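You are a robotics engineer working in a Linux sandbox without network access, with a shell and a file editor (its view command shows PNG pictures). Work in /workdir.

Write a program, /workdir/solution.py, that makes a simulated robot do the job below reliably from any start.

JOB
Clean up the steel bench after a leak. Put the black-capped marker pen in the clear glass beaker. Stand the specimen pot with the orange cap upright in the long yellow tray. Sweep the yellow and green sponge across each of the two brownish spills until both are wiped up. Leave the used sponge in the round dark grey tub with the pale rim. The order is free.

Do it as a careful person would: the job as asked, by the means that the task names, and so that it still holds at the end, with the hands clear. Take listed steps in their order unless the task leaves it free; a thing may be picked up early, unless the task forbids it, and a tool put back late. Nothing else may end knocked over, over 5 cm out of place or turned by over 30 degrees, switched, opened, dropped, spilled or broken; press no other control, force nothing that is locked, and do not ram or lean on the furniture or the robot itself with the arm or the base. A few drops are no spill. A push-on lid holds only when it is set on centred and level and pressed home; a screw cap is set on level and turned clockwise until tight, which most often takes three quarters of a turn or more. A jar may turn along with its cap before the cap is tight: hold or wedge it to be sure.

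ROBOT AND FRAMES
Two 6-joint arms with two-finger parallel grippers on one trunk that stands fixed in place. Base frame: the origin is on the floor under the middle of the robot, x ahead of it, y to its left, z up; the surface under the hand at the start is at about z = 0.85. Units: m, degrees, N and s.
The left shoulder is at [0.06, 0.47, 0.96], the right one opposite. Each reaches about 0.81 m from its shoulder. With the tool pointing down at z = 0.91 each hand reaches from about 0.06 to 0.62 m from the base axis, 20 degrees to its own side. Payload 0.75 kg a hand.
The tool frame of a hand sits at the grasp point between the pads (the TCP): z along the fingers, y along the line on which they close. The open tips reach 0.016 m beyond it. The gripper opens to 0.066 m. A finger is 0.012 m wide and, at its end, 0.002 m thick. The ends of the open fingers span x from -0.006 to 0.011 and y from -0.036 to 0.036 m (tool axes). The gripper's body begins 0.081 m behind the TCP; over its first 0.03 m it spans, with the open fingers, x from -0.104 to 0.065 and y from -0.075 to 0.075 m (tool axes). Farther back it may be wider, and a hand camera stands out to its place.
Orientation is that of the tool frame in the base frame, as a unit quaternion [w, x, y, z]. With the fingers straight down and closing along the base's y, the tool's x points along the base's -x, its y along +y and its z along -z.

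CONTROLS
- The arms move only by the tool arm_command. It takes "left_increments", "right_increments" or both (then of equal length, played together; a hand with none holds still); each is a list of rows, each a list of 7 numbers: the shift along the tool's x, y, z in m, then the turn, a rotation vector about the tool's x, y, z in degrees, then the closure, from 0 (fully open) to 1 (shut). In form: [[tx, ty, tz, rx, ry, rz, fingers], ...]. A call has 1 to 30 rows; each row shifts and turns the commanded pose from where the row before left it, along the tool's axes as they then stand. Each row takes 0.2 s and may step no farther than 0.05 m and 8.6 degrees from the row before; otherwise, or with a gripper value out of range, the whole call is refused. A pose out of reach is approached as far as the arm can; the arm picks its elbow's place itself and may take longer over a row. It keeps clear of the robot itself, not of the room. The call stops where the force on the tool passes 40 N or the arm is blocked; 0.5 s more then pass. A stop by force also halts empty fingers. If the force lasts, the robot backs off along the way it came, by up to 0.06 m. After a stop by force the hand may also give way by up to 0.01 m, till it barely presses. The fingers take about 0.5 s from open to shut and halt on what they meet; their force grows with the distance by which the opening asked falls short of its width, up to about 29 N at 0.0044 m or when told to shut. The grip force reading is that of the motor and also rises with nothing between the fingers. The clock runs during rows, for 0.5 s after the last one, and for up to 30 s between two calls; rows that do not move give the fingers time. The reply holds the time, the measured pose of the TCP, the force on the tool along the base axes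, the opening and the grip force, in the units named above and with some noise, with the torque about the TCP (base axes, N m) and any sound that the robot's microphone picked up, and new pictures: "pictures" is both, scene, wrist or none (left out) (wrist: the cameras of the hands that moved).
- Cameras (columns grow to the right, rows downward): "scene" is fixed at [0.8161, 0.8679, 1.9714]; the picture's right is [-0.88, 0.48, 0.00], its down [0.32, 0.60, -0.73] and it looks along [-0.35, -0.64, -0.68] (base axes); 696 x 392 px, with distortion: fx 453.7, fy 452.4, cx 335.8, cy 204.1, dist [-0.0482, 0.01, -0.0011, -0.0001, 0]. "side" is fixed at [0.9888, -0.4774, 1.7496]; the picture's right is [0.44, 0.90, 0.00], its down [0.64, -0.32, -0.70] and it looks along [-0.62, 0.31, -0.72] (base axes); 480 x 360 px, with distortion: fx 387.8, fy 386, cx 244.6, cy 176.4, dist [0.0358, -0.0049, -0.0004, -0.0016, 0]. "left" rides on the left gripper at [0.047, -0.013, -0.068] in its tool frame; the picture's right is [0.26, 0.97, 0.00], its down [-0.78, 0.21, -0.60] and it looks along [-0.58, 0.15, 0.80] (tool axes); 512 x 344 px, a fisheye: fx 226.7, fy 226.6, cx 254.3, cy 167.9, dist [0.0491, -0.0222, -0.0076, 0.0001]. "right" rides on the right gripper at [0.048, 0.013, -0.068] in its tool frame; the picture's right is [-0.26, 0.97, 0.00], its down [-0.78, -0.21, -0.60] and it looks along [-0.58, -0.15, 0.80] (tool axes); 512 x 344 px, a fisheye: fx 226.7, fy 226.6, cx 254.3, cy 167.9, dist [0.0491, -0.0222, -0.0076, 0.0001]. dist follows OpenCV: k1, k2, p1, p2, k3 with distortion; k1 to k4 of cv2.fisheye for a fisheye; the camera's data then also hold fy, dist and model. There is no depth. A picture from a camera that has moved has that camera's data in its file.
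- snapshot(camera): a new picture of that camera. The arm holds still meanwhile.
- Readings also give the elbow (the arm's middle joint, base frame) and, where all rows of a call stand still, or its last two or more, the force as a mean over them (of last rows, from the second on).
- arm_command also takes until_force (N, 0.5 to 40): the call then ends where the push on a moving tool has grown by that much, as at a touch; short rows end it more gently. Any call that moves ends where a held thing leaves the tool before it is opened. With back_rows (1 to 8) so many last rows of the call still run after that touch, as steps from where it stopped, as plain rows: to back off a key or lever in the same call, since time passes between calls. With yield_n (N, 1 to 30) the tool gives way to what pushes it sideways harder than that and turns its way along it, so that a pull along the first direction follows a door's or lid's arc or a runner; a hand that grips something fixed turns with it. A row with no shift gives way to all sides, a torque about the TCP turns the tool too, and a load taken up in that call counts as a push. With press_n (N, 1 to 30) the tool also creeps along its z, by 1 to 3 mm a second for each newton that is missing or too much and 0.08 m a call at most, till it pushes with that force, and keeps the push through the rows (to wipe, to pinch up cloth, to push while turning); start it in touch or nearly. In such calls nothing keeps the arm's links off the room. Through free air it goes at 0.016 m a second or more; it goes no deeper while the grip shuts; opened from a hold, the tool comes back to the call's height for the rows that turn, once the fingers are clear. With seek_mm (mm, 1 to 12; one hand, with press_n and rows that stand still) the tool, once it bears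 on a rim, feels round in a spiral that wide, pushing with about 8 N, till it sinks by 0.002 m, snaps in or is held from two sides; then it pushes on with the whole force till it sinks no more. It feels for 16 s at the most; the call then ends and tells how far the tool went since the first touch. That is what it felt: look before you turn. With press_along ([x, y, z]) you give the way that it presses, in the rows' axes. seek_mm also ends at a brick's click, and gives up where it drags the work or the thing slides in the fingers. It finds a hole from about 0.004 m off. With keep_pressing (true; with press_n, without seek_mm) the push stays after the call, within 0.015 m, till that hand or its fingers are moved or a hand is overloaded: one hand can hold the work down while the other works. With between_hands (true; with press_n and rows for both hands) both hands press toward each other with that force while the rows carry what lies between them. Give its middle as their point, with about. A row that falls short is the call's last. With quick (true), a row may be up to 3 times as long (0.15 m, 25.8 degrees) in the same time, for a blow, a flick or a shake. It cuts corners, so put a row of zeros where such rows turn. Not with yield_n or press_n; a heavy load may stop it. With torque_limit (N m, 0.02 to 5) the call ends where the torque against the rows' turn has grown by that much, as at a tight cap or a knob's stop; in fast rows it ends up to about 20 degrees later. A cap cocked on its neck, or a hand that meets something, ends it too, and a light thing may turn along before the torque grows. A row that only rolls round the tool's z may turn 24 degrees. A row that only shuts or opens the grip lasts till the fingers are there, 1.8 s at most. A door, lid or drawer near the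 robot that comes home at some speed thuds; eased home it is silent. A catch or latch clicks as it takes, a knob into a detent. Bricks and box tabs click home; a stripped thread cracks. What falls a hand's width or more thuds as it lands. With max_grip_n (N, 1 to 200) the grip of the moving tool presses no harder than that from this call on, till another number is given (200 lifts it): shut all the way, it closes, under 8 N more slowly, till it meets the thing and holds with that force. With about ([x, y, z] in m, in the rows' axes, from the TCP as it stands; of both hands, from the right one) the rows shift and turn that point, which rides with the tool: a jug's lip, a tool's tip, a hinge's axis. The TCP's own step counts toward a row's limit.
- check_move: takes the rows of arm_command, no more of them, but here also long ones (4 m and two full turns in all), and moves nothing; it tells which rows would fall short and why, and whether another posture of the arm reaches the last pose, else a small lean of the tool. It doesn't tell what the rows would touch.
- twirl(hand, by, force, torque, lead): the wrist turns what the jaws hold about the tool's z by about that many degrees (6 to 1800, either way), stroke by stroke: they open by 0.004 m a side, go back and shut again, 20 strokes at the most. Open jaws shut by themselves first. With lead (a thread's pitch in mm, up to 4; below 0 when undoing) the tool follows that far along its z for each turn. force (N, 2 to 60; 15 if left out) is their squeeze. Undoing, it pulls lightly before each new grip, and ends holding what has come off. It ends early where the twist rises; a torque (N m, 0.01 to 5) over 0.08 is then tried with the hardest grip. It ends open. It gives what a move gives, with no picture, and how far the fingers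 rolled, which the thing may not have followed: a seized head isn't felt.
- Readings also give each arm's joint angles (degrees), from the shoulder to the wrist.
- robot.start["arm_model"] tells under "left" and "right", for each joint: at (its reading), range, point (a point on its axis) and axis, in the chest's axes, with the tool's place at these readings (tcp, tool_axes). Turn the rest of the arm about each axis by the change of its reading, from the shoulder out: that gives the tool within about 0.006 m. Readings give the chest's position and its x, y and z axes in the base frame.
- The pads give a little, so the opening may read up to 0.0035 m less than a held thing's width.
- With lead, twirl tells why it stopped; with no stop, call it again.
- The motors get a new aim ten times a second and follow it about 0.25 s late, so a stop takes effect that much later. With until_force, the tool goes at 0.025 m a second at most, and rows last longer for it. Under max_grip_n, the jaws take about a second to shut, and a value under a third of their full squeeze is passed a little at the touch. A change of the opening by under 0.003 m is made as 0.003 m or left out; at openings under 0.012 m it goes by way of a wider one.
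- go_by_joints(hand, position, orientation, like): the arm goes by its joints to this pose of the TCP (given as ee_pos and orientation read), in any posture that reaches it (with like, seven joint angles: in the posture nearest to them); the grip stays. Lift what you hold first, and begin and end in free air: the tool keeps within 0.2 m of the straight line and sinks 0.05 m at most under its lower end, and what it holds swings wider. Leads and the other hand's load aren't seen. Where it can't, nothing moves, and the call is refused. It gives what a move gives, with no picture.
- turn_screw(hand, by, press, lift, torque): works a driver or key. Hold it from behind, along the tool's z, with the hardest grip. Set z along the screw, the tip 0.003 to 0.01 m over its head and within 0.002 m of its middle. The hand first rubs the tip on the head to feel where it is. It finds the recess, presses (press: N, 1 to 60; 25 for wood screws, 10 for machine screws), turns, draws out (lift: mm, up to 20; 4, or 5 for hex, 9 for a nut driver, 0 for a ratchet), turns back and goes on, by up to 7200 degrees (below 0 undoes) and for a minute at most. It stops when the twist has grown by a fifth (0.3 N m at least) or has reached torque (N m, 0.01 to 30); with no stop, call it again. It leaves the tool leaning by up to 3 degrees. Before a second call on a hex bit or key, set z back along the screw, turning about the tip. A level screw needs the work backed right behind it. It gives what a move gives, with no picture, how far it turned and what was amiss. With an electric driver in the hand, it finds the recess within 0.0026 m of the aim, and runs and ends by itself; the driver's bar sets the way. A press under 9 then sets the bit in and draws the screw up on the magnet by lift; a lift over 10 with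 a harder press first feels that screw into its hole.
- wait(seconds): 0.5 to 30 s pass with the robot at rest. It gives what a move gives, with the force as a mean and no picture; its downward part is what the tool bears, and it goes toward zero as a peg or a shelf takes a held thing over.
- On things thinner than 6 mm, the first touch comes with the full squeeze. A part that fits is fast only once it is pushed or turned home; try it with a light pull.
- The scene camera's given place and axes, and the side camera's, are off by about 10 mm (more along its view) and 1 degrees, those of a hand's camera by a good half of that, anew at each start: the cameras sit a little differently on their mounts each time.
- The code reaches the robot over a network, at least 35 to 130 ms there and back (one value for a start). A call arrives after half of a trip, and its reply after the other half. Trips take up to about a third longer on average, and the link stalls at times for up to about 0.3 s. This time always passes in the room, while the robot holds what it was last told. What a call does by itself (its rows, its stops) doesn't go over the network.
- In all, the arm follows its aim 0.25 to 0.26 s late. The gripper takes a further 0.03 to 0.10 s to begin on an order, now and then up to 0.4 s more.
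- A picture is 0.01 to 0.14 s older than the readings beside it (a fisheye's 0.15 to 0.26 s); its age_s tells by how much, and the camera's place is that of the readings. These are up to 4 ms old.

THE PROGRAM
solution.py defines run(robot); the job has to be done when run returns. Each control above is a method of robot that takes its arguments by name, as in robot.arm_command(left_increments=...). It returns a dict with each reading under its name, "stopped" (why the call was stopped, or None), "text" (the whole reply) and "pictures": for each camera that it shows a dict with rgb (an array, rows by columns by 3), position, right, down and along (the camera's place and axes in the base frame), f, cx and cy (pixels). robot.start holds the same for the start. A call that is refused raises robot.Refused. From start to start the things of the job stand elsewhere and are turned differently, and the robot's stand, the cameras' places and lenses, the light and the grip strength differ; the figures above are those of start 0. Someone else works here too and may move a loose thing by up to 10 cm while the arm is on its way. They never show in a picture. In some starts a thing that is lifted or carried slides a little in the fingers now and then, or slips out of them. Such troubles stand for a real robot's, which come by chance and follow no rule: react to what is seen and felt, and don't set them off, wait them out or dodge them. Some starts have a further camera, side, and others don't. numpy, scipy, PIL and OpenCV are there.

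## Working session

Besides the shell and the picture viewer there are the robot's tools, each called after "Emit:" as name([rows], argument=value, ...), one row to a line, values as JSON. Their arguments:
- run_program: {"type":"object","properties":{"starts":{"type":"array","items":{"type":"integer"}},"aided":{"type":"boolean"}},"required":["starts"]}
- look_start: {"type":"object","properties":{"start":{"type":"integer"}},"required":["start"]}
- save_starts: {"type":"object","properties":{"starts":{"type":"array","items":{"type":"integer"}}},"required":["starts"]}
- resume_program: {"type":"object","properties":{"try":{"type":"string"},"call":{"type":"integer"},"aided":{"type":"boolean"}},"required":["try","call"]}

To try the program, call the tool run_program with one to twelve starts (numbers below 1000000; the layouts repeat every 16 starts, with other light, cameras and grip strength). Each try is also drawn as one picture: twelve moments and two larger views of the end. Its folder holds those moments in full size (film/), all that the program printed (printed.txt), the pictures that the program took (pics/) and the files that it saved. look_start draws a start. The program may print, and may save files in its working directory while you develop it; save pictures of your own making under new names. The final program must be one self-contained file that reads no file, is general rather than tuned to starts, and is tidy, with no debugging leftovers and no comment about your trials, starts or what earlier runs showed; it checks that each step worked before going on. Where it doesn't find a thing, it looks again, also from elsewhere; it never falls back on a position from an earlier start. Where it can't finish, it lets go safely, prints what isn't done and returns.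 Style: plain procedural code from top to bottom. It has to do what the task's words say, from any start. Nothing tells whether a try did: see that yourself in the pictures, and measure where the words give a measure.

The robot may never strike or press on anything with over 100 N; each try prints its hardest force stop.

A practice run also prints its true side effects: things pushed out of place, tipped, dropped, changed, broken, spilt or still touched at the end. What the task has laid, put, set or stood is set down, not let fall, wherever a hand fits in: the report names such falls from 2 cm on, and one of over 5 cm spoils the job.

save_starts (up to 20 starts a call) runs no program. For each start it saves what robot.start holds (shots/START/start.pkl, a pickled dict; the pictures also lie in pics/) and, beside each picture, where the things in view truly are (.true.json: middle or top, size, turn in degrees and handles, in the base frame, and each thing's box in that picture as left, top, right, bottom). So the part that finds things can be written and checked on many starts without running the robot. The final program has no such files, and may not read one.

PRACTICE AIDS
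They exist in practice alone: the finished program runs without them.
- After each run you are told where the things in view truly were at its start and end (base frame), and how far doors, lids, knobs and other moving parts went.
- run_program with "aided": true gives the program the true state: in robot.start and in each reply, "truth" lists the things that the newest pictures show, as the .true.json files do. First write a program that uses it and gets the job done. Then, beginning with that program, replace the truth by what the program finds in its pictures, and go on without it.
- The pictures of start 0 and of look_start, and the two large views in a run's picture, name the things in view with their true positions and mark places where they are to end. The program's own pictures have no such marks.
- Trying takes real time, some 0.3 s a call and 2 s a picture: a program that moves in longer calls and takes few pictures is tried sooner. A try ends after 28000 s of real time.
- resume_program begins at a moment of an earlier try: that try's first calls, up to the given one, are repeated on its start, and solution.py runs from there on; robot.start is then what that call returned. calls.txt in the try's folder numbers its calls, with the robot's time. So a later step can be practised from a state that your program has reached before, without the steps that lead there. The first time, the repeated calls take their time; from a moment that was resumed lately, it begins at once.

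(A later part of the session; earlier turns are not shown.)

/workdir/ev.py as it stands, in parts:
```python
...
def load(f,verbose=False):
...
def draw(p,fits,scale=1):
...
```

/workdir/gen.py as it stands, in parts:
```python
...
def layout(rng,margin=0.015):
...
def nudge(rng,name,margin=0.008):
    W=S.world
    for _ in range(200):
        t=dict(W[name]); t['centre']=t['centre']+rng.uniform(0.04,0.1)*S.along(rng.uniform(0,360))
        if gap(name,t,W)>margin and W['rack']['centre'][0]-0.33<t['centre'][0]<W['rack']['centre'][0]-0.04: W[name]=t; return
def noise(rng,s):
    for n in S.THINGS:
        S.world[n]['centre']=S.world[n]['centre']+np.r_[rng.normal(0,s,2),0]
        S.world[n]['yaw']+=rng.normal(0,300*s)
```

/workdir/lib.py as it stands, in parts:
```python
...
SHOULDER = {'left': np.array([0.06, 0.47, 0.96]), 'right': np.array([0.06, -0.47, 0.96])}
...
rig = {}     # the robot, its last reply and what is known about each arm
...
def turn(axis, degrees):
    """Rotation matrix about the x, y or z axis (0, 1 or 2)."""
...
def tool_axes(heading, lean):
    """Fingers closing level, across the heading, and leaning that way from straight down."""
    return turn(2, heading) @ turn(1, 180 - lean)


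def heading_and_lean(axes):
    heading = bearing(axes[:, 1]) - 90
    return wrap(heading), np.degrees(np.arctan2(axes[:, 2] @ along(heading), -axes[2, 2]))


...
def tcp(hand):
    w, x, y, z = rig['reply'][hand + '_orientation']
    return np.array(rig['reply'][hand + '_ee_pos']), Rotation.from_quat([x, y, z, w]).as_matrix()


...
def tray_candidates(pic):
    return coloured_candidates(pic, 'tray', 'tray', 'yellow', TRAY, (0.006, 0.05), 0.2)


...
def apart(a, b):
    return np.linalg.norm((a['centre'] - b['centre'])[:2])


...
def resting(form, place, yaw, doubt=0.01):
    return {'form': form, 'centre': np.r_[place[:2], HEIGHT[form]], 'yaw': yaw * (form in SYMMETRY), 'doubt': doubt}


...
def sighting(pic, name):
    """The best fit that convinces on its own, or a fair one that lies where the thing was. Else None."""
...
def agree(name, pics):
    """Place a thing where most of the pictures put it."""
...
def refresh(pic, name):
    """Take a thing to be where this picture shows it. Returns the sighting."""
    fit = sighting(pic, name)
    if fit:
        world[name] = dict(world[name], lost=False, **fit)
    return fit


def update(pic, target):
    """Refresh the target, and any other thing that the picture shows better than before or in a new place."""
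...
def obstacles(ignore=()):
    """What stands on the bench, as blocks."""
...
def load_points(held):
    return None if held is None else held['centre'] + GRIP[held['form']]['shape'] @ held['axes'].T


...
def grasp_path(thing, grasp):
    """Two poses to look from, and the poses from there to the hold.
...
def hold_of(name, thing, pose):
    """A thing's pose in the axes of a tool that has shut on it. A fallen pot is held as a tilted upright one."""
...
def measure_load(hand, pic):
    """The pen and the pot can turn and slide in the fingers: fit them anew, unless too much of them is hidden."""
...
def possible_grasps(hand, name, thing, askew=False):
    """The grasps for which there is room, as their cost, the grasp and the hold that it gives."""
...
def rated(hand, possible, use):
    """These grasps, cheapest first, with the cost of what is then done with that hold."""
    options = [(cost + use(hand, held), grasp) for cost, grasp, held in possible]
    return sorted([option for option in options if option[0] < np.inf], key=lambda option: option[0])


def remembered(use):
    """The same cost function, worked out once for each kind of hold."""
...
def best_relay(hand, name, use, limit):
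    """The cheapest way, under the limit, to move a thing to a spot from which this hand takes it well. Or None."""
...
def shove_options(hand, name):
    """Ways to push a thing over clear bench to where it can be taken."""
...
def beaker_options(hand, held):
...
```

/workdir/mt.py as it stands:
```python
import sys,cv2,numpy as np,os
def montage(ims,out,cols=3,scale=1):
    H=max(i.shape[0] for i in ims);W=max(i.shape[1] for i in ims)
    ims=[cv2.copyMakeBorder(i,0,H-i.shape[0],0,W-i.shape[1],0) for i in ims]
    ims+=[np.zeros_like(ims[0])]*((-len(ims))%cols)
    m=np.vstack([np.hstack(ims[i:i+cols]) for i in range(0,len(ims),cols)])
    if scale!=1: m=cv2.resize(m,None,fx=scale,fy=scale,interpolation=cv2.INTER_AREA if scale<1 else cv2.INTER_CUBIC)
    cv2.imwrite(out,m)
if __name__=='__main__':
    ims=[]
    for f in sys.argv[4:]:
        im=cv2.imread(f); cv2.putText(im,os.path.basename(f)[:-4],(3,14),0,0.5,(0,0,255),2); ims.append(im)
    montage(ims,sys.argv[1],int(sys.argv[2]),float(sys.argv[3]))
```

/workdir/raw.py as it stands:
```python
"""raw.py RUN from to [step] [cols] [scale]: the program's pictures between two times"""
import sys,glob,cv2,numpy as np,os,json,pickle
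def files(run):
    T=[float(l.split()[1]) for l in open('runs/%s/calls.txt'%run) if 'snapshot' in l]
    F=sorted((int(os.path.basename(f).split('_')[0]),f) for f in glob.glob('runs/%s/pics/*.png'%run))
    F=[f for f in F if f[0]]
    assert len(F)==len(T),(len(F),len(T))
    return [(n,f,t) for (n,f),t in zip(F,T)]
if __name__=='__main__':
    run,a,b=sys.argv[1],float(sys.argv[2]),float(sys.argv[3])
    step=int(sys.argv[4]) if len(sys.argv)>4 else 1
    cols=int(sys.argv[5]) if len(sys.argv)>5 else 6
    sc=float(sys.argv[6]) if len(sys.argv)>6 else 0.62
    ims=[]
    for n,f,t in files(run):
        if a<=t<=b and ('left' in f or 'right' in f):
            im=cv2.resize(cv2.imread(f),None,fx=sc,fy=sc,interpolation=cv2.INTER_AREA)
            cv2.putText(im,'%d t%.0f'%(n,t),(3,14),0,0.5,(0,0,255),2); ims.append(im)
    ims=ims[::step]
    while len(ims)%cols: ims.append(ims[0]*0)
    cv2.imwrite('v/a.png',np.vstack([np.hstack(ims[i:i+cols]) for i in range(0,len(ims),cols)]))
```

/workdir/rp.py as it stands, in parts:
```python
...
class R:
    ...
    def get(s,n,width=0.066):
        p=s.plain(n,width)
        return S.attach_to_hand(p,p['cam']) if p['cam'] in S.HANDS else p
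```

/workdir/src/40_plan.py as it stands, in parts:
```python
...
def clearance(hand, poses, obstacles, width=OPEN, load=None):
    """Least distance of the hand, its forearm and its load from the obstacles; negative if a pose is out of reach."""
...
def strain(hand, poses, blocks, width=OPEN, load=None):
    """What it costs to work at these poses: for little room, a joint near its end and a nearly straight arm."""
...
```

View /workdir/v/a.png

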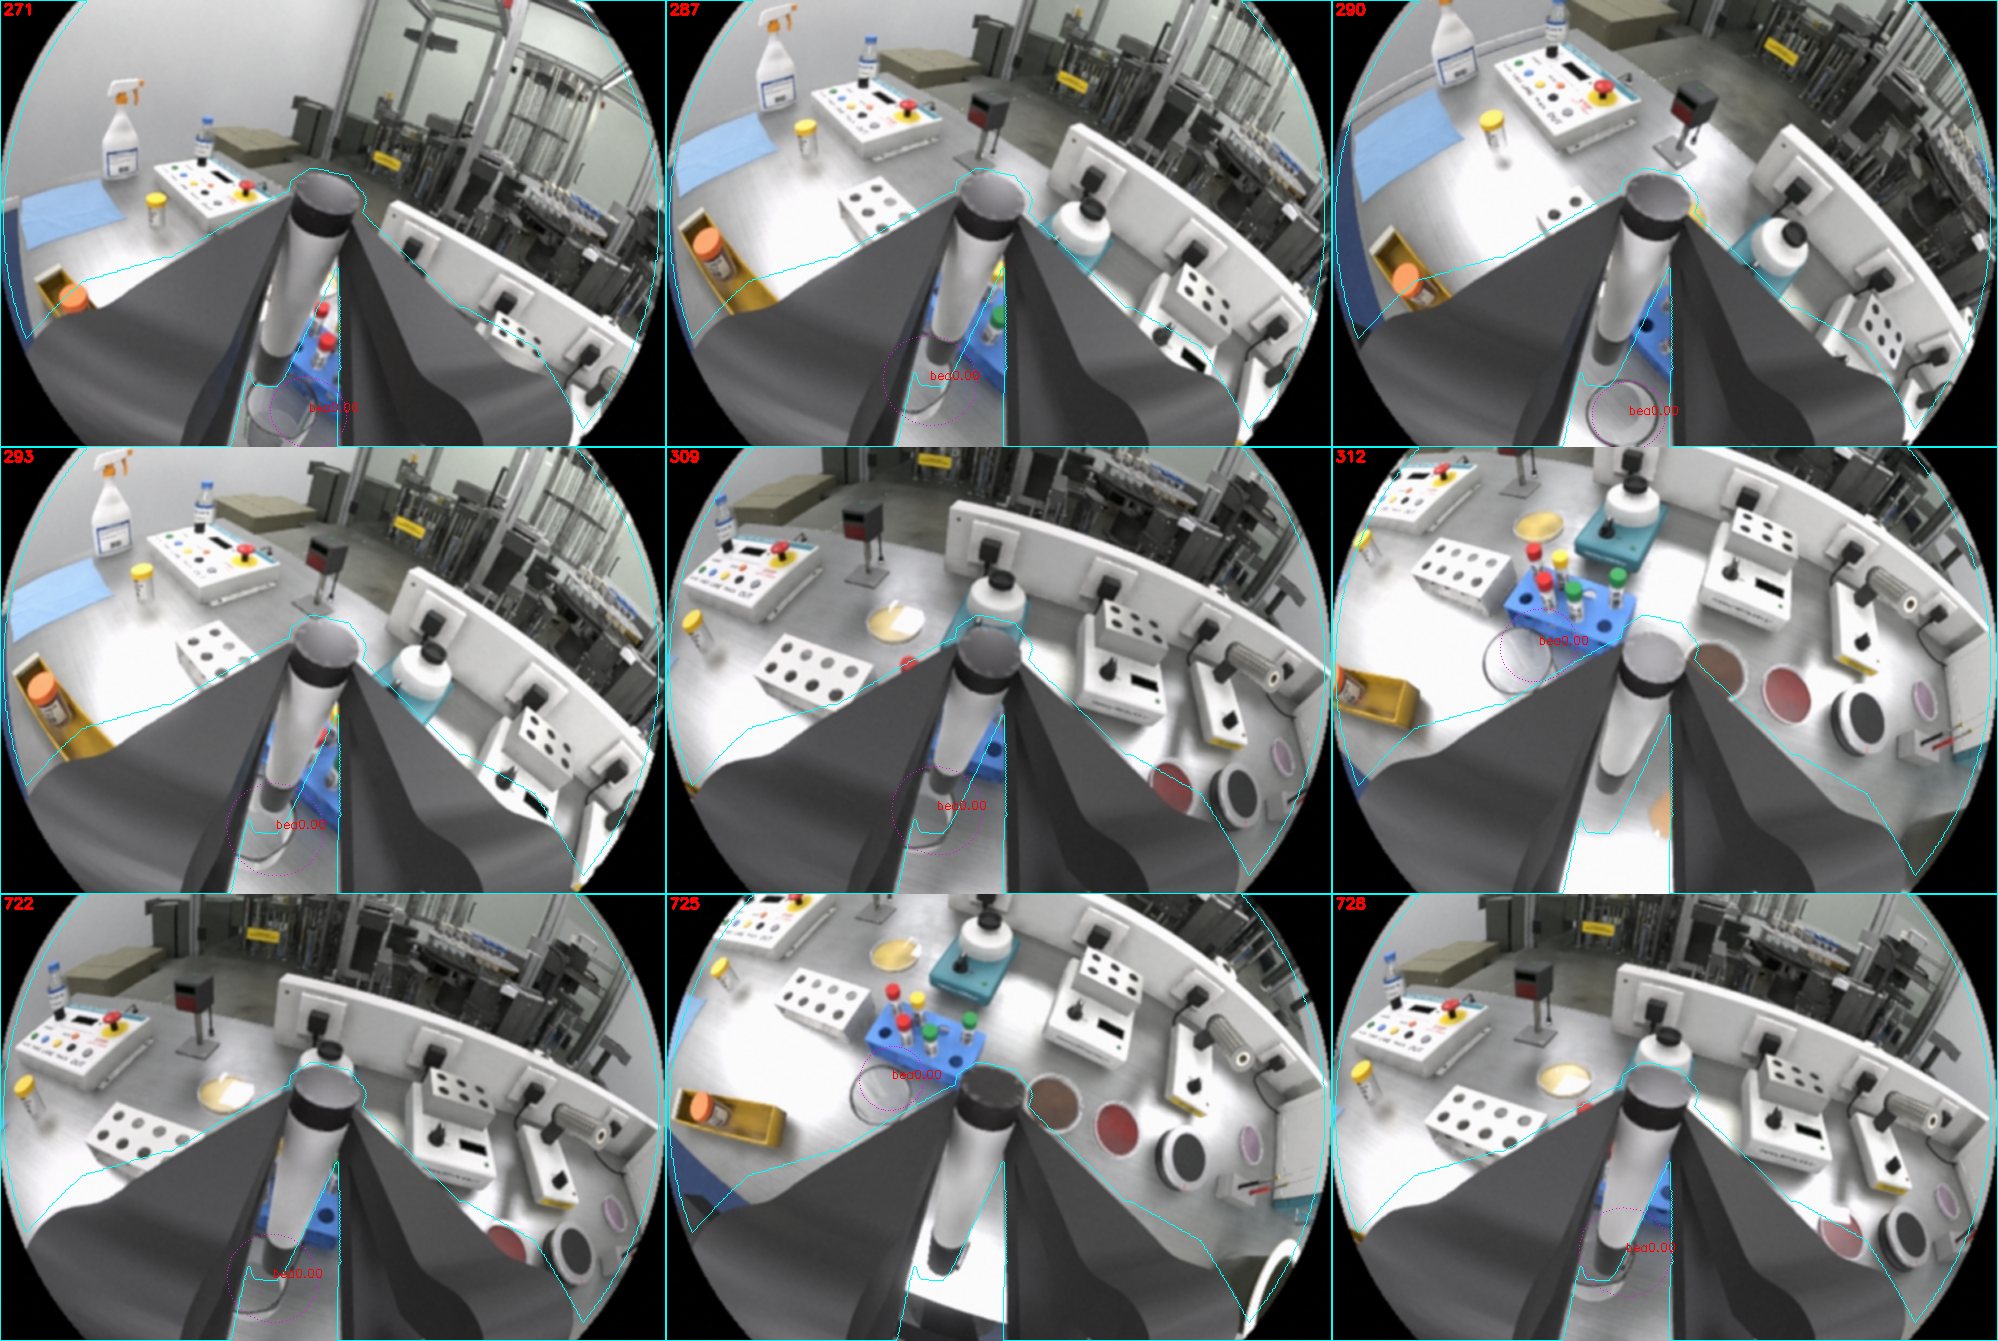

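```bash
cd /workdir && python3 raw.py 038_start79 365 620 1 6 0.6; cat > t42.py <<'P'
import numpy as np,lib as S,gen,time
np.set_printoptions(linewidth=200,suppress=True,precision=3)
def setup():
    W=S.world; W.clear()
    for n,p,y in (('rack',(0.535,0.22),90),('tub',(0.333,-0.477),0),('tray',(0.328,0.411),18),('beaker',(0.385,0.254),0),('pot',(0.335,0.412),0),('pen',(0.451,0.16),-89)):
        W[n]=S.resting(n,np.array(p),y)
    W['spills']=[]; W['front']=0.275
    for h in S.HANDS: S.rig[h]={'held':None}
    return W
use=lambda h,held:min(o[0] for o in S.beaker_options(h,held))
for seed in range(8):
    W=setup()
    if seed: gen.noise(np.random.default_rng(seed),0.008) if False else [W[n].update(centre=W[n]['centre']+np.r_[np.random.default_rng(seed*9+i).normal(0,0.008,2),0]) for i,n in enumerate(('rack','beaker','pen'))]
    t=time.time(); u=S.remembered(use)
    ps={h:S.possible_grasps(h,'pen',W['pen'],True) for h in S.HANDS}
    d=S.rated('left',S.possible_grasps('left','pen',W['pen']),u)
    r=S.best_relay('left','pen',u,np.inf)
    print(seed,W['pen']['centre'][:2],W['rack']['centre'][:2],W['beaker']['centre'][:2],{h:len(ps[h]) for h in ps},'direct',d[:1],'relay',r and r[1][0],'shove',[len(S.shove_options(h,'pen')) for h in S.HANDS],'%.0fs'%(time.time()-t))
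P
python3 t42.py
```

```text
0 [0.451 0.16 ] [0.535 0.22 ] [0.385 0.254] {'left': 6, 'right': 0} direct [(np.float64(10.696944100342828), {'turn': 180, 'lean': 0, 'shift': -0.05, 'skew': 0, 'cost': 2.666666666666667})] relay (np.float64(10.529962507782603), {'turn': 180, 'lean': 0, 'shift': -0.05, 'skew': 0, 'cost': 2.666666666666667}) shove [0, 0] 5s
1 [0.451 0.171] [0.529 0.222] [0.376 0.248] {'left': 1, 'right': 0} direct [] relay (np.float64(17.636750100110678), {'turn': 180, 'lean': 37, 'shift': 0.02, 'skew': -33, 'cost': 7.3}) shove [0, 0] 5s
2 [0.448 0.17 ] [0.532 0.211] [0.382 0.262] {'left': 4, 'right': 0} direct [] relay (np.float64(14.134780064366058), {'turn': 180, 'lean': 37, 'shift': 0.02, 'skew': -33, 'cost': 7.3}) shove [2, 0] 5s
3 [0.448 0.16 ] [0.545 0.226] [0.375 0.255] {'left': 22, 'right': 0} direct [(np.float64(7.599065728697321), {'turn': 180, 'lean': 0, 'shift': -0.05, 'skew': 0, 'cost': 2.666666666666667})] relay (np.float64(7.432084136137096), {'turn': 180, 'lean': 0, 'shift': -0.05, 'skew': 0, 'cost': 2.666666666666667}) shove [14, 0] 5s
4 [0.463 0.161] [0.526 0.218] [0.392 0.25 ] {'left': 1, 'right': 0} direct [(np.float64(13.627678401085214), {'turn': 180, 'lean': 0, 'shift': -0.05, 'skew': 0, 'cost': 2.666666666666667})] relay (np.float64(13.46069680852499), {'turn': 180, 'lean': 0, 'shift': -0.05, 'skew': 0, 'cost': 2.666666666666667}) shove [0, 0] 4s
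5 [0.446 0.161] [0.531 0.215] [0.381 0.264] {'left': 7, 'right': 0} direct [(np.float64(12.942089966586009), {'turn': 180, 'lean': 0, 'shift': -0.05, 'skew': 0, 'cost': 2.666666666666667})] relay (np.float64(12.775108374025784), {'turn': 180, 'lean': 0, 'shift': -0.05, 'skew': 0, 'cost': 2.666666666666667}) shove [13, 0] 6s
6 [0.444 0.163] [0.527 0.218] [0.392 0.23 ] {'left': 2, 'right': 0} direct [(np.float64(13.412873907006004), {'turn': 180, 'lean': 0, 'shift': -0.05, 'skew': 0, 'cost': 2.666666666666667})] relay (np.float64(13.24589231444578), {'turn': 180, 'lean': 0, 'shift': -0.05, 'skew': 0, 'cost': 2.666666666666667}) shove [0, 0] 6s
7 [0.442 0.162] [0.541 0.239] [0.381 0.253] {'left': 29, 'right': 1} direct [(np.float64(7.960686829433695), {'turn': 180, 'lean': 0, 'shift': -0.05, 'skew': 0, 'cost': 2.666666666666667})] relay (np.float64(7.545308039396154), {'turn': 180, 'lean': 10, 'shift': -0.02, 'skew': -17, 'cost': 4.833333333333334}) shove [7, 0] 6s
```

View /workdir/v/a.png

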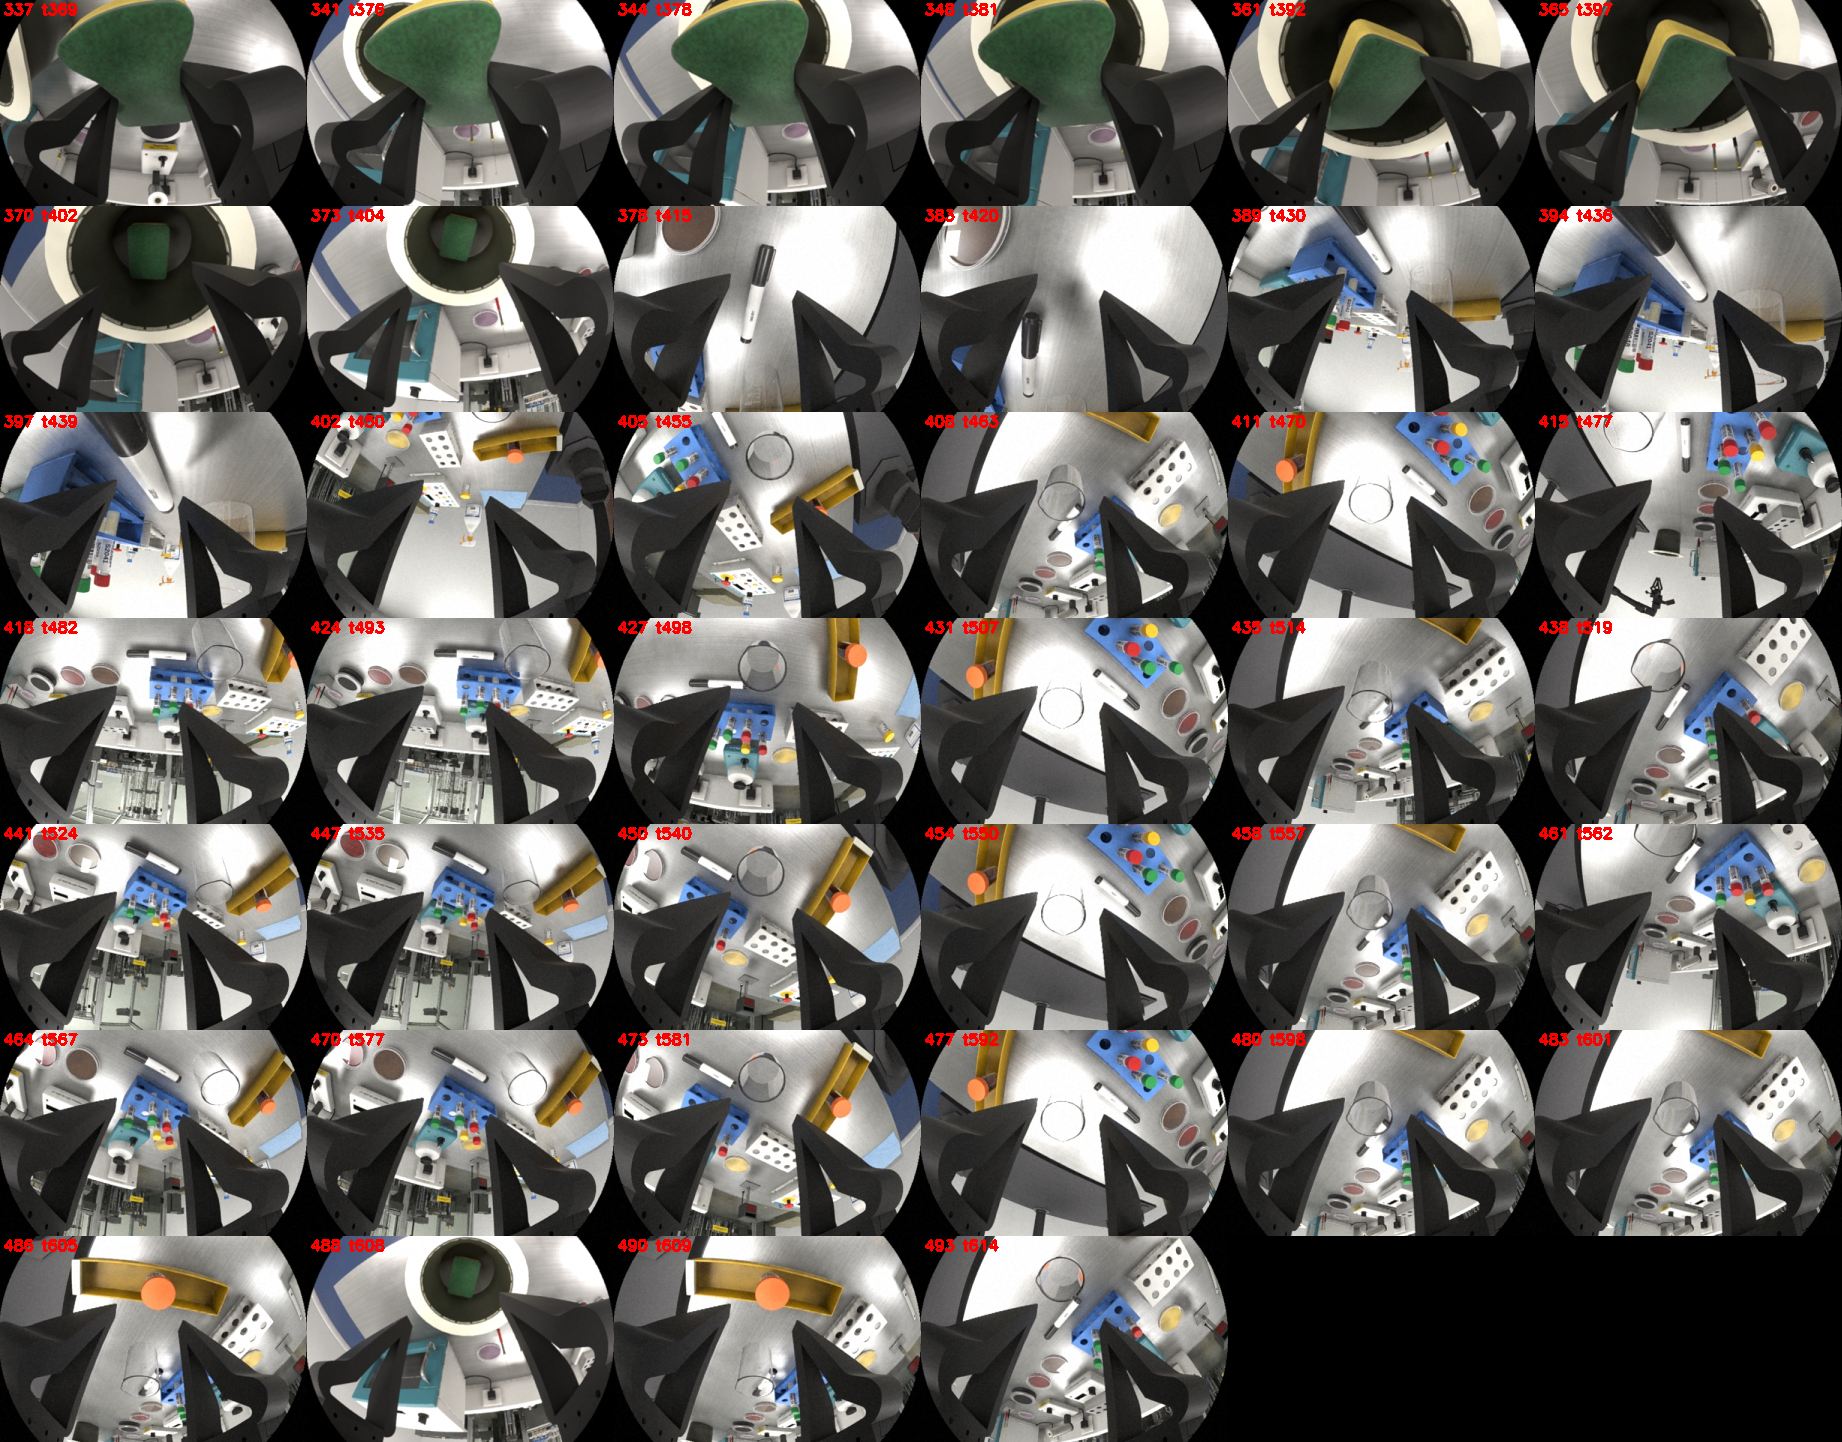

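```bash
cd /workdir && cat > t43.py <<'P'
import rp,lib as S,numpy as np,raw
r=rp.R('038_start79'); W=S.world; W.clear()
F=raw.files('038_start79'); print([(n,f.split('_')[-1][:-4],t) for n,f,t in F[:12]])
pics=[r.get(n) for n,f,t in F[:10]]
for n in S.THINGS: S.agree(n,pics); print(n,W[n]['centre'],round(W[n]['yaw']))
print([ (p['tag'],f['centre'],round(f['support'],2),round(f['in_view'],2)) for p in pics for f in [S.sighting(p,'rack')] if f])
rack=dict(W['rack']); bk=dict(W['beaker'])
for n,f,t in F:
    if 412<t<600 and 'left' in f:
        p=r.get(n,0.046); W['rack']=dict(rack); W['beaker']=dict(bk); W['pen']=S.resting('pen',np.array([0.451,0.16]),-89)
        o=[]
        for name in ('pen','beaker','rack'):
            s=S.sighting(p,name); o.append('%s %s %.0f s%.2f v%.2f'%(name,s['centre'],s['yaw'],s['support'],s['in_view']) if s else '-')
        print(n,S.tcp('left')[0],np.round(S.heading_and_lean(S.tcp('left')[1])),*o)
P
python3 t43.py
```

```text
[(5, 'right', 6.9), (8, 'right', 10.2), (12, 'right', 12.9), (17, 'left', 21.0), (20, 'left', 23.7), (24, 'left', 26.5), (27, 'left', 29.4), (31, 'left', 32.5), (33, 'scene', 33.8), (35, 'side', 34.9), (42, 'left', 60.8), (49, 'left', 66.9)]
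rack [0.524 0.201 0.9  ] 92
tub [ 0.323 -0.47   0.99 ] 0
tray [0.332 0.41  0.886] 21
beaker [0.38  0.251 0.945] 0
pot [ 0.246 -0.081  0.914] 0
sponge [0.32  0.154 0.882] 4
pen [0.426 0.098 0.859] -88
[('17', array([0.518, 0.226, 0.904]), np.float64(0.75), np.float64(0.55)), ('20', array([0.524, 0.219, 0.905]), np.float64(0.85), np.float64(1.0)), ('27', array([0.544, 0.223, 0.916]), np.float64(0.86), np.float64(0.61)), ('35', array([0.525, 0.181, 0.9  ]), np.float64(0.69), np.float64(1.0))]
378 [0.426 0.074 0.949] [ 92. -15.] pen [0.423 0.1   0.858] -87 s0.87 v1.00 - -
383 [0.426 0.061 0.898] [ 93. -15.] pen [0.445 0.16  0.863] -86 s0.84 v0.95 - -
389 [0.414 0.13  0.946] [60. 37.] pen [0.451 0.161 0.856] -86 s0.91 v0.75 - rack [0.528 0.222 0.9  ] 92 s0.89 v0.80
394 [0.44  0.162 0.89 ] [61. 37.] pen [0.453 0.164 0.856] -85 s0.73 v0.75 - rack [0.528 0.224 0.9  ] 93 s0.79 v0.70
397 [0.45  0.176 0.88 ] [66. 37.] pen [0.455 0.168 0.854] -83 s0.79 v0.65 - rack [0.53  0.224 0.899] 93 s0.89 v0.66
402 [0.403 0.212 1.134] [67. 37.] - beaker [0.388 0.247 0.943] 0 s1.00 v0.36 -
405 [0.39  0.248 1.076] [56.  1.] - beaker [0.384 0.251 0.945] 0 s1.00 v1.00 rack [0.534 0.222 0.905] 94 s0.87 v0.69
408 [0.355 0.311 1.055] [-64.   0.] pen [0.457 0.161 0.863] -85 s0.90 v1.00 beaker [0.385 0.254 0.949] 0 s0.96 v1.00 -
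411 [0.444 0.285 1.057] [-153.   -0.] pen [0.457 0.157 0.86 ] -85 s0.98 v1.00 beaker [0.385 0.25  0.946] 0 s0.91 v1.00 rack [0.536 0.223 0.905] 94 s0.84 v0.80
415 [0.47  0.268 1.058] [-100.   30.] pen [0.451 0.156 0.862] -86 s0.97 v1.00 beaker [0.382 0.249 0.951] 0 s0.92 v0.78 rack [0.534 0.172 0.905] 95 s0.42 v0.96
418 [0.33  0.165 1.058] [-10.  30.] pen [0.447 0.158 0.854] -85 s0.98 v1.00 beaker [0.375 0.253 0.94 ] 0 s0.91 v1.00 rack [0.52  0.224 0.898] 93 s0.77 v0.94
424 [0.33  0.164 1.059] [-10.  30.] pen [0.447 0.159 0.854] -85 s0.95 v1.00 beaker [0.375 0.254 0.939] 0 s0.86 v1.00 rack [0.521 0.224 0.897] 94 s0.77 v0.94
427 [0.377 0.253 1.069] [-4.  0.] pen [0.455 0.158 0.86 ] -85 s0.90 v0.97 beaker [0.383 0.251 0.945] 0 s1.00 v1.00 rack [0.531 0.225 0.906] 93 s0.77 v0.70
431 [0.443 0.279 1.056] [-154.   -0.] pen [0.456 0.158 0.861] -86 s0.97 v1.00 beaker [0.385 0.25  0.946] 0 s0.89 v1.00 rack [0.535 0.224 0.907] 94 s0.82 v0.78
435 [0.344 0.335 1.039] [-64.  15.] pen [0.458 0.159 0.862] -84 s0.82 v1.00 beaker [0.386 0.255 0.95 ] 0 s0.90 v1.00 rack [0.534 0.23  0.906] 94 s0.93 v0.71
438 [0.413 0.27  1.053] [-68.  -0.] pen [0.454 0.158 0.861] -85 s0.97 v1.00 beaker [0.383 0.25  0.946] 0 s0.95 v0.91 rack [0.531 0.226 0.906] 93 s0.83 v0.81
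441 [0.344 0.111 1.058] [22. 30.] pen [0.447 0.158 0.854] -86 s0.90 v1.00 beaker [0.374 0.252 0.94 ] 0 s0.79 v1.00 rack [0.523 0.221 0.898] 93 s0.78 v0.96
447 [0.344 0.11  1.058] [22. 30.] pen [0.447 0.158 0.854] -86 s0.88 v1.00 beaker [0.374 0.252 0.939] 0 s0.78 v1.00 rack [0.523 0.22  0.899] 93 s0.80 v0.95
450 [0.374 0.252 1.073] [26.  0.] pen [0.456 0.157 0.859] -86 s0.92 v1.00 beaker [0.384 0.251 0.945] 0 s1.00 v1.00 rack [0.531 0.224 0.907] 93 s0.92 v0.62
454 [0.443 0.283 1.055] [-154.   -0.] pen [0.457 0.158 0.861] -85 s0.98 v1.00 beaker [0.385 0.25  0.947] 0 s0.93 v1.00 rack [0.536 0.223 0.906] 94 s0.86 v0.79
458 [0.355 0.308 1.06 ] [-64.   0.] pen [0.458 0.159 0.862] -86 s0.88 v1.00 beaker [0.385 0.254 0.949] 0 s0.96 v1.00 -
461 [0.413 0.271 1.056] [-68.  30.] pen [0.45  0.158 0.866] -85 s0.92 v1.00 beaker [0.381 0.253 0.953] 0 s0.93 v0.57 rack [0.529 0.225 0.905] 93 s0.75 v1.00
464 [0.398 0.131 1.078] [21. 15.] pen [0.449 0.157 0.853] -85 s0.98 v1.00 beaker [0.376 0.249 0.942] 0 s0.71 v1.00 rack [0.524 0.218 0.902] 94 s0.76 v0.89
470 [0.398 0.131 1.078] [21. 15.] pen [0.447 0.156 0.858] -86 s0.98 v1.00 beaker [0.376 0.249 0.941] 0 s0.75 v1.00 rack [0.524 0.218 0.901] 94 s0.76 v0.89
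473 [0.374 0.251 1.075] [25.  0.] pen [0.456 0.158 0.859] -86 s0.95 v1.00 beaker [0.383 0.251 0.945] 0 s1.00 v1.00 rack [0.531 0.224 0.907] 94 s0.94 v0.65
477 [0.444 0.282 1.056] [-154.   -0.] pen [0.457 0.157 0.861] -86 s0.98 v1.00 beaker [0.385 0.25  0.947] 0 s0.90 v1.00 rack [0.536 0.223 0.906] 94 s0.86 v0.79
480 [0.355 0.309 1.06 ] [-65.   0.] pen [0.458 0.159 0.862] -86 s0.88 v1.00 beaker [0.385 0.254 0.949] 0 s0.95 v1.00 -
```

```bash
cd /workdir && cp -r src src_final1 && cp lib.py lib_old.py && cat > t44.py <<'P'
import os; os.environ['OMP_NUM_THREADS']='1'
import numpy as np,lib as S,gen,sys,time,multiprocessing as mp,pickle
def case(s):
    rng=np.random.default_rng(s); W=gen.layout(rng)
    for h in S.HANDS: S.rig[h]={'held':None}
    W['pot']=S.resting('pot',W['tray']['centre'],0)
    W['sponge']['away']=S.apart(W['sponge'],W['beaker'])<0.18
    gen.nudge(rng,'pen'); gen.noise(rng,0.004)
    return W
def job(s):
    W=case(s)
    for askew in (False,True):
        for h in S.HANDS:
            ps=S.possible_grasps(h,'pen',W['pen'],askew)
            if ps: return s,'askew' if askew else 'plain'
    return s,'shove' if any(S.shove_options(h,'pen') for h in S.HANDS) else 'none'
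if __name__=='__main__':
    ids=range(int(sys.argv[1]),int(sys.argv[2])) if len(sys.argv)>2 else pickle.load(open('hard.pkl','rb'))
    with mp.Pool(2) as P: R=P.map(job,ids,1)
    if len(sys.argv)>2: pickle.dump([s for s,k in R if k in ('shove','none')],open('hard.pkl','wb'))
    print({k:sum(r[1]==k for r in R) for k in ('plain','askew','shove','none')})
    for s,k in R:
        if k=='none':
            W=case(s); r=W['rack']['centre']
            print(s,'rack x %.2f y %.2f'%tuple(r[:2]),'pen',np.round((W['pen']['centre']-r)[:2],3),round(W['pen']['yaw']),'beaker',np.round((W['beaker']['centre']-r)[:2],3),'reach %.2f'%min(np.linalg.norm((W['pen']['centre']-S.SHOULDER[h])[:2]) for h in S.HANDS))
P
time python3 t44.py 0 800
```

```text
{'plain': 704, 'askew': 56, 'shove': 5, 'none': 35}
53 rack x 0.64 y 0.17 pen [-0.091 -0.053] -112 beaker [-0.116  0.055] reach 0.60
71 rack x 0.69 y 0.22 pen [-0.063 -0.146] 72 beaker [-0.127  0.031] reach 0.69
78 rack x 0.64 y 0.22 pen [-0.056 -0.158] 119 beaker [-0.15   0.198] reach 0.66
84 rack x 0.63 y 0.27 pen [-0.097 -0.049] -53 beaker [-0.102  0.049] reach 0.53
86 rack x 0.68 y 0.27 pen [-0.07  -0.111] -81 beaker [-0.144  0.035] reach 0.64
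121 rack x 0.54 y 0.27 pen [-0.06 -0.04] -89 beaker [-0.102  0.09 ] reach 0.48
124 rack x 0.68 y 0.27 pen [-0.045 -0.093] 132 beaker [-0.098  0.034] reach 0.65
180 rack x 0.53 y 0.22 pen [-0.081  0.007] -98 beaker [-0.15   0.089] reach 0.46
182 rack x 0.64 y 0.17 pen [-0.045 -0.123] -77 beaker [-0.099  0.013] reach 0.68
204 rack x 0.63 y 0.22 pen [-0.073 -0.084] 88 beaker [-0.152  0.047] reach 0.60
245 rack x 0.69 y 0.22 pen [-0.057 -0.14 ] -90 beaker [-0.111  0.038] reach 0.69
258 rack x 0.58 y 0.22 pen [-0.176  0.021] 142 beaker [-0.168  0.074] reach 0.42
273 rack x 0.54 y 0.17 pen [-0.044 -0.121] -52 beaker [-0.124  0.002] reach 0.60
284 rack x 0.53 y 0.28 pen [-0.076 -0.025] -74 beaker [-0.135  0.068] reach 0.45
354 rack x 0.63 y 0.26 pen [-0.048 -0.164] -118 beaker [-0.099  0.111] reach 0.64
423 rack x 0.58 y 0.22 pen [-0.041 -0.098] 132 beaker [-0.09  0.02] reach 0.60
441 rack x 0.59 y 0.22 pen [-0.079  0.015] -73 beaker [-0.121  0.156] reach 0.51
451 rack x 0.64 y 0.22 pen [-0.057 -0.075] 140 beaker [-0.155  0.011] reach 0.61
463 rack x 0.63 y 0.32 pen [-0.055 -0.206] -90 beaker [-0.106  0.019] reach 0.63
503 rack x 0.53 y 0.22 pen [-0.093 -0.024] -46 beaker [-0.115  0.076] reach 0.47
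532 rack x 0.63 y 0.17 pen [-0.074 -0.095] 93 beaker [-0.134  0.043] reach 0.63
549 rack x 0.53 y 0.17 pen [-0.065 -0.039] -82 beaker [-0.148  0.084] reach 0.53
555 rack x 0.58 y 0.21 pen [-0.063 -0.024] 90 beaker [-0.092  0.112] reach 0.54
571 rack x 0.68 y 0.26 pen [-0.069 -0.077] -32 beaker [-0.158  0.015] reach 0.62
579 rack x 0.68 y 0.23 pen [-0.073 -0.169] -151 beaker [-0.089  0.183] reach 0.69
596 rack x 0.64 y 0.27 pen [-0.063 -0.159] -97 beaker [-0.102  0.017] reach 0.63
602 rack x 0.53 y 0.22 pen [-0.045 -0.156] -89 beaker [-0.127  0.106] reach 0.59
642 rack x 0.54 y 0.22 pen [-0.051 -0.091] -65 beaker [-0.131  0.128] reach 0.54
672 rack x 0.68 y 0.27 pen [-0.067 -0.004] -79 beaker [-0.14   0.113] reach 0.59
679 rack x 0.64 y 0.22 pen [-0.064 -0.163] -89 beaker [-0.117  0.186] reach 0.66
703 rack x 0.69 y 0.22 pen [-0.097 -0.137] 74 beaker [-0.151  0.007] reach 0.66
731 rack x 0.63 y 0.22 pen [-0.06  -0.082] -62 beaker [-0.141  0.029] reach 0.61
744 rack x 0.68 y 0.22 pen [-0.076 -0.161] -113 beaker [-0.114 -0.003] reach 0.68
746 rack x 0.63 y 0.22 pen [-0.185 -0.039] -55 beaker [-0.147  0.011] reach 0.49
794 rack x 0.68 y 0.22 pen [-0.065 -0.085] -31 beaker [-0.091  0.042] reach 0.65
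real	0m49.551s
user	1m36.664s
sys	0m0.138s
```

```bash
cd /workdir && cat > t45.py <<'P'
import os; os.environ['OMP_NUM_THREADS']='1'
import numpy as np,lib as S,pickle,multiprocessing as mp
from t44 import case
from itertools import product
def ok(W,leans,shifts,skews,width):
    blocks=S.obstacles(['pen'])
    for h,t,lean,shift,skew in product(S.HANDS,(0,180),leans,shifts,skews):
        g={'turn':t,'lean':lean,'shift':shift,'skew':skew}
        path=S.grasp_path(W['pen'],g)
        if S.strain(h,path,blocks,width)<np.inf:
            load=S.load_points(S.hold_of('pen',W['pen'],path[-1]))
            if not(skew and S.clearance(h,path[-1:],blocks,width,load)<0): return True
    return False
L,SH,SK=(-15,0,10,20,30,37),(-0.05,-0.02,0.02),(0,-17,17,-33,33)
V={'base':(L,SH,SK,.046),'leans':(L+(-28,-7,43),SH,SK,.046),'shifts':(L,SH+(-0.058,0.05),SK,.046),'end':(L,SH+(-0.058,),SK,.046),'far':(L,SH+(0.05,),SK,.046),'skew':(L,SH,SK+(-48,48),.046),'narrow':(L,SH,SK[:3],.034),'narrow+end':(L,SH+(-0.058,0.05),SK[:3],.034)}
def job(s):
    W=case(s); return [ok(W,*v) for v in V.values()]
if __name__=='__main__':
    ids=pickle.load(open('hard.pkl','rb'))
    with mp.Pool(2) as P: R=np.array(P.map(job,ids,1))
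    print(len(ids),dict(zip(V,R.sum(0))),R.any(1).sum())
    print([s for s,r in zip(ids,R) if not r.any()])
P
time python3 t45.py
```

```text
40 {'base': np.int64(0), 'leans': np.int64(9), 'shifts': np.int64(15), 'end': np.int64(6), 'far': np.int64(9), 'skew': np.int64(11), 'narrow': np.int64(1), 'narrow+end': np.int64(8)} 18
[71, 124, 179, 180, 182, 245, 258, 273, 354, 423, 451, 463, 549, 555, 571, 596, 602, 642, 672, 679, 731, 794]
real	0m15.090s
user	0m29.139s
sys	0m0.051s
```

```bash
cd /workdir && python3 raw.py 038_start78 70 260 1 6 0.6; grep -n . runs/038_start78/calls.txt | sed -n 55,112p | cut -d: -f2- | tr '\n' ';'
```

```text
55 90.8 s arm_command;56 91.9 s wait;57 92.0 s snapshot;58 94.8 s arm_command;59 95.5 s arm_command;60 96.3 s arm_command;61 97.1 s arm_command;62 97.8 s arm_command;63 98.6 s arm_command;64 99.4 s arm_command;65 100.1 s arm_command;66 100.9 s arm_command;67 101.7 s arm_command;68 102.4 s arm_command;69 103.2 s arm_command;70 104.0 s arm_command;71 104.7 s arm_command;72 105.5 s arm_command;73 106.2 s arm_command;74 107.0 s arm_command;75 107.8 s arm_command;76 109.2 s arm_command;77 109.9 s arm_command;78 111.2 s arm_command;79 112.0 s arm_command;80 112.7 s arm_command;81 117.1 s arm_command;82 118.7 s arm_command;83 119.8 s wait;84 119.8 s snapshot;85 123.3 s arm_command;86 128.5 s arm_command;87 130.6 s arm_command;88 131.7 s wait;89 131.8 s snapshot;90 134.0 s arm_command;91 134.8 s arm_command;92 135.6 s arm_command;93 136.7 s wait;94 136.7 s snapshot;95 138.6 s arm_command;96 139.4 s arm_command;97 140.2 s arm_command;98 140.9 s arm_command;99 141.7 s arm_command;100 142.5 s arm_command;101 143.2 s arm_command;102 144.6 s arm_command;103 146.4 s arm_command;104 147.2 s arm_command;105 148.7 s arm_command;106 150.5 s arm_command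;107 151.5 s arm_command;108 152.6 s wait;109 152.6 s snapshot;110 156.5 s arm_command;111 157.5 s wait;112 157.6 s snapshot;
```

View /workdir/v/a.png

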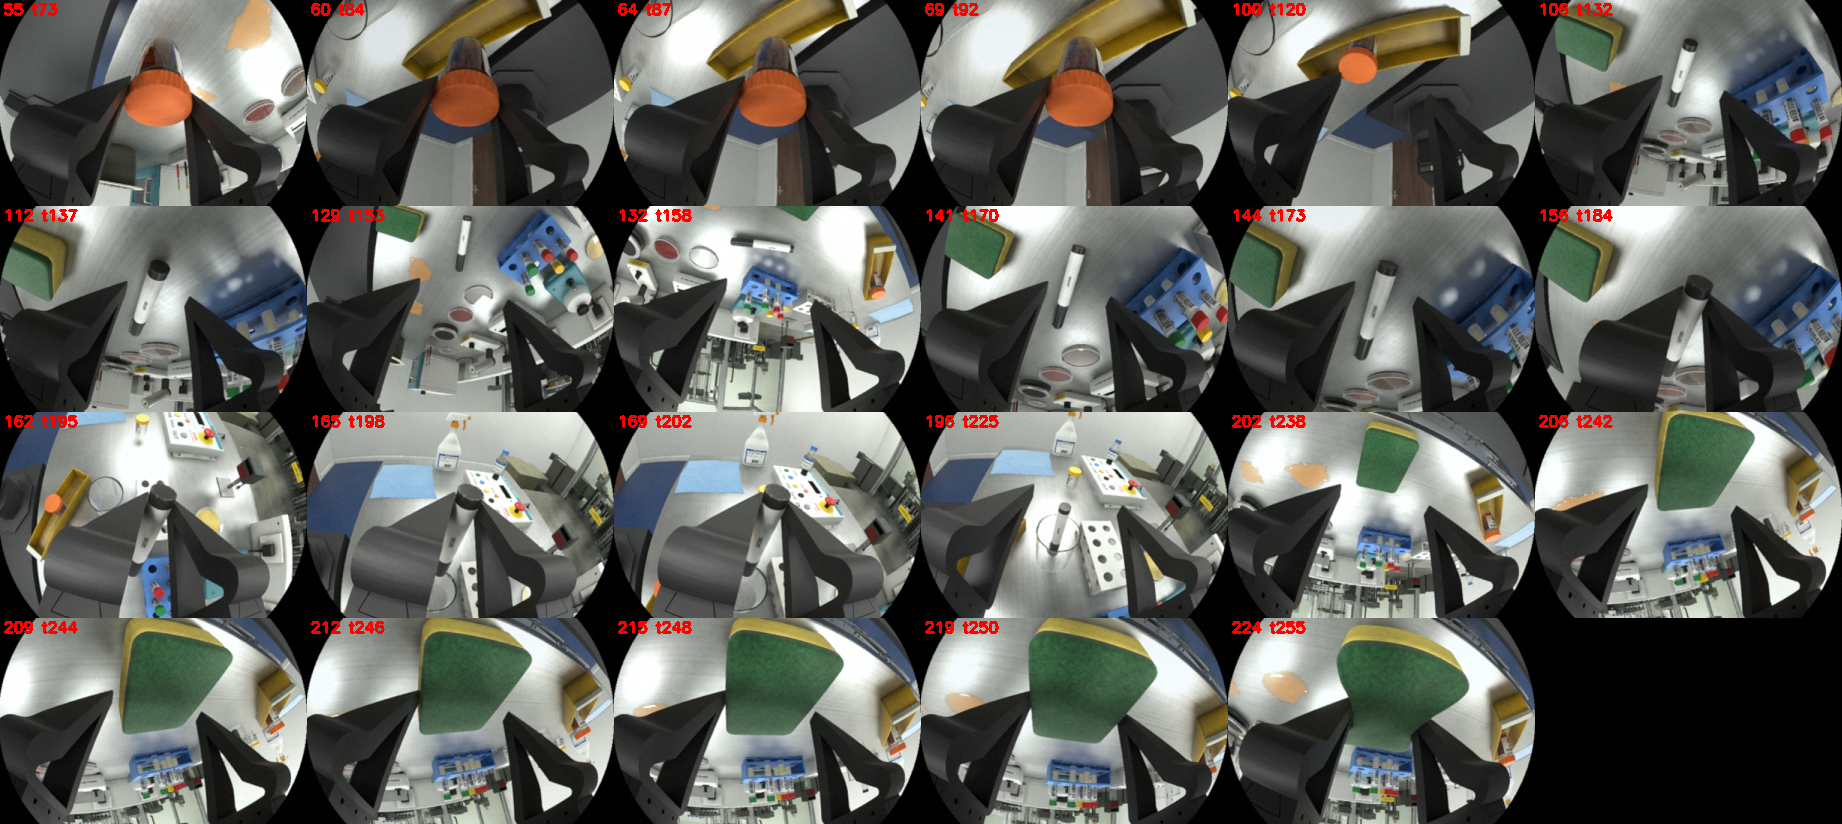

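```bash
cd /workdir && cat > t46.py <<'P'
import rp,lib as S,numpy as np,raw
from mt import montage
from ev import draw
r=rp.R('038_start78'); W=S.world; W.clear()
F=raw.files('038_start78')
pics=[r.get(n) for n,f,t in F[:9]]
for n in ('rack','tray','beaker'): S.agree(n,pics); print(n,W[n]['centre'],round(W[n]['yaw']))
S.rig['left']['held']={'name':'pot','form':'pot','centre':np.array([0.002,0,0.002]),'axes':S.tool_axes(0,25).T}
p=r.get(55,0.04); S.measure_load('left',p)
ims=[]
for n in (60,64,69,100,162):
    if n==100: S.rig['left']['held']=None
    p=r.get(n,0.04 if n<100 else 0.066)
    print(n,S.tcp('left')[0],np.round(S.heading_and_lean(S.tcp('left')[1])),[(f['centre'],round(f['yaw']),round(float(f['support']),2),round(float(f['in_view']),2)) for f in S.tray_candidates(p)])
    s=S.refresh(p,'tray'); print('  ->',s and (s['centre'],round(s['yaw'])))
    ims.append(draw(p,[('tray',dict(centre=np.array([0.282,0.394,0.886]),axes=S.turn(2,76),support=0))],1.3))
montage(ims[:4],'v/a.png',2,1)
P
python3 t46.py; grep -n . runs/038_start78/calls.txt | sed -n 44,58p | cut -d: -f2- | tr '\n' ';'
```

```text
rack [0.54  0.214 0.9  ] 90
tray [0.291 0.391 0.886] 76
beaker [0.435 0.425 0.945] 0
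60 [0.294 0.385 1.018] [116.  14.] [(array([0.289, 0.4  , 0.885]), 76, 0.98, 0.6), (array([0.29 , 0.4  , 0.885]), 77, 1.0, 0.59)]
  -> (array([0.288, 0.392, 0.885]), 77)
64 [0.291 0.384 1.018] [117.  13.] [(array([0.289, 0.399, 0.885]), 76, 1.0, 0.6), (array([0.289, 0.4  , 0.885]), 76, 1.0, 0.6)]
  -> (array([0.289, 0.399, 0.885]), 76)
69 [0.287 0.401 0.961] [116.  13.] [(array([0.288, 0.403, 0.886]), 76, 0.96, 0.57)]
  -> (array([0.287, 0.399, 0.886]), 76)
100 [0.297 0.384 0.987] [117.  12.] [(array([0.302, 0.416, 0.886]), 60, 0.83, 0.89), (array([0.303, 0.416, 0.887]), 60, 0.85, 0.89)]
  -> (array([0.303, 0.416, 0.887]), 60)
162 [0.493 0.34  1.102] [-105.  -52.] [(array([0.305, 0.409, 0.881]), 60, 0.91, 0.29)]
  -> (array([0.308, 0.413, 0.881]), 60)
44 72.3 s arm_command;45 73.4 s wait;46 73.4 s snapshot;47 79.7 s arm_command;48 82.7 s arm_command;49 83.7 s wait;50 83.8 s snapshot;51 85.8 s arm_command;52 86.8 s wait;53 86.9 s snapshot;54 90.1 s arm_command;55 90.8 s arm_command;56 91.9 s wait;57 92.0 s snapshot;58 94.8 s arm_command;
```

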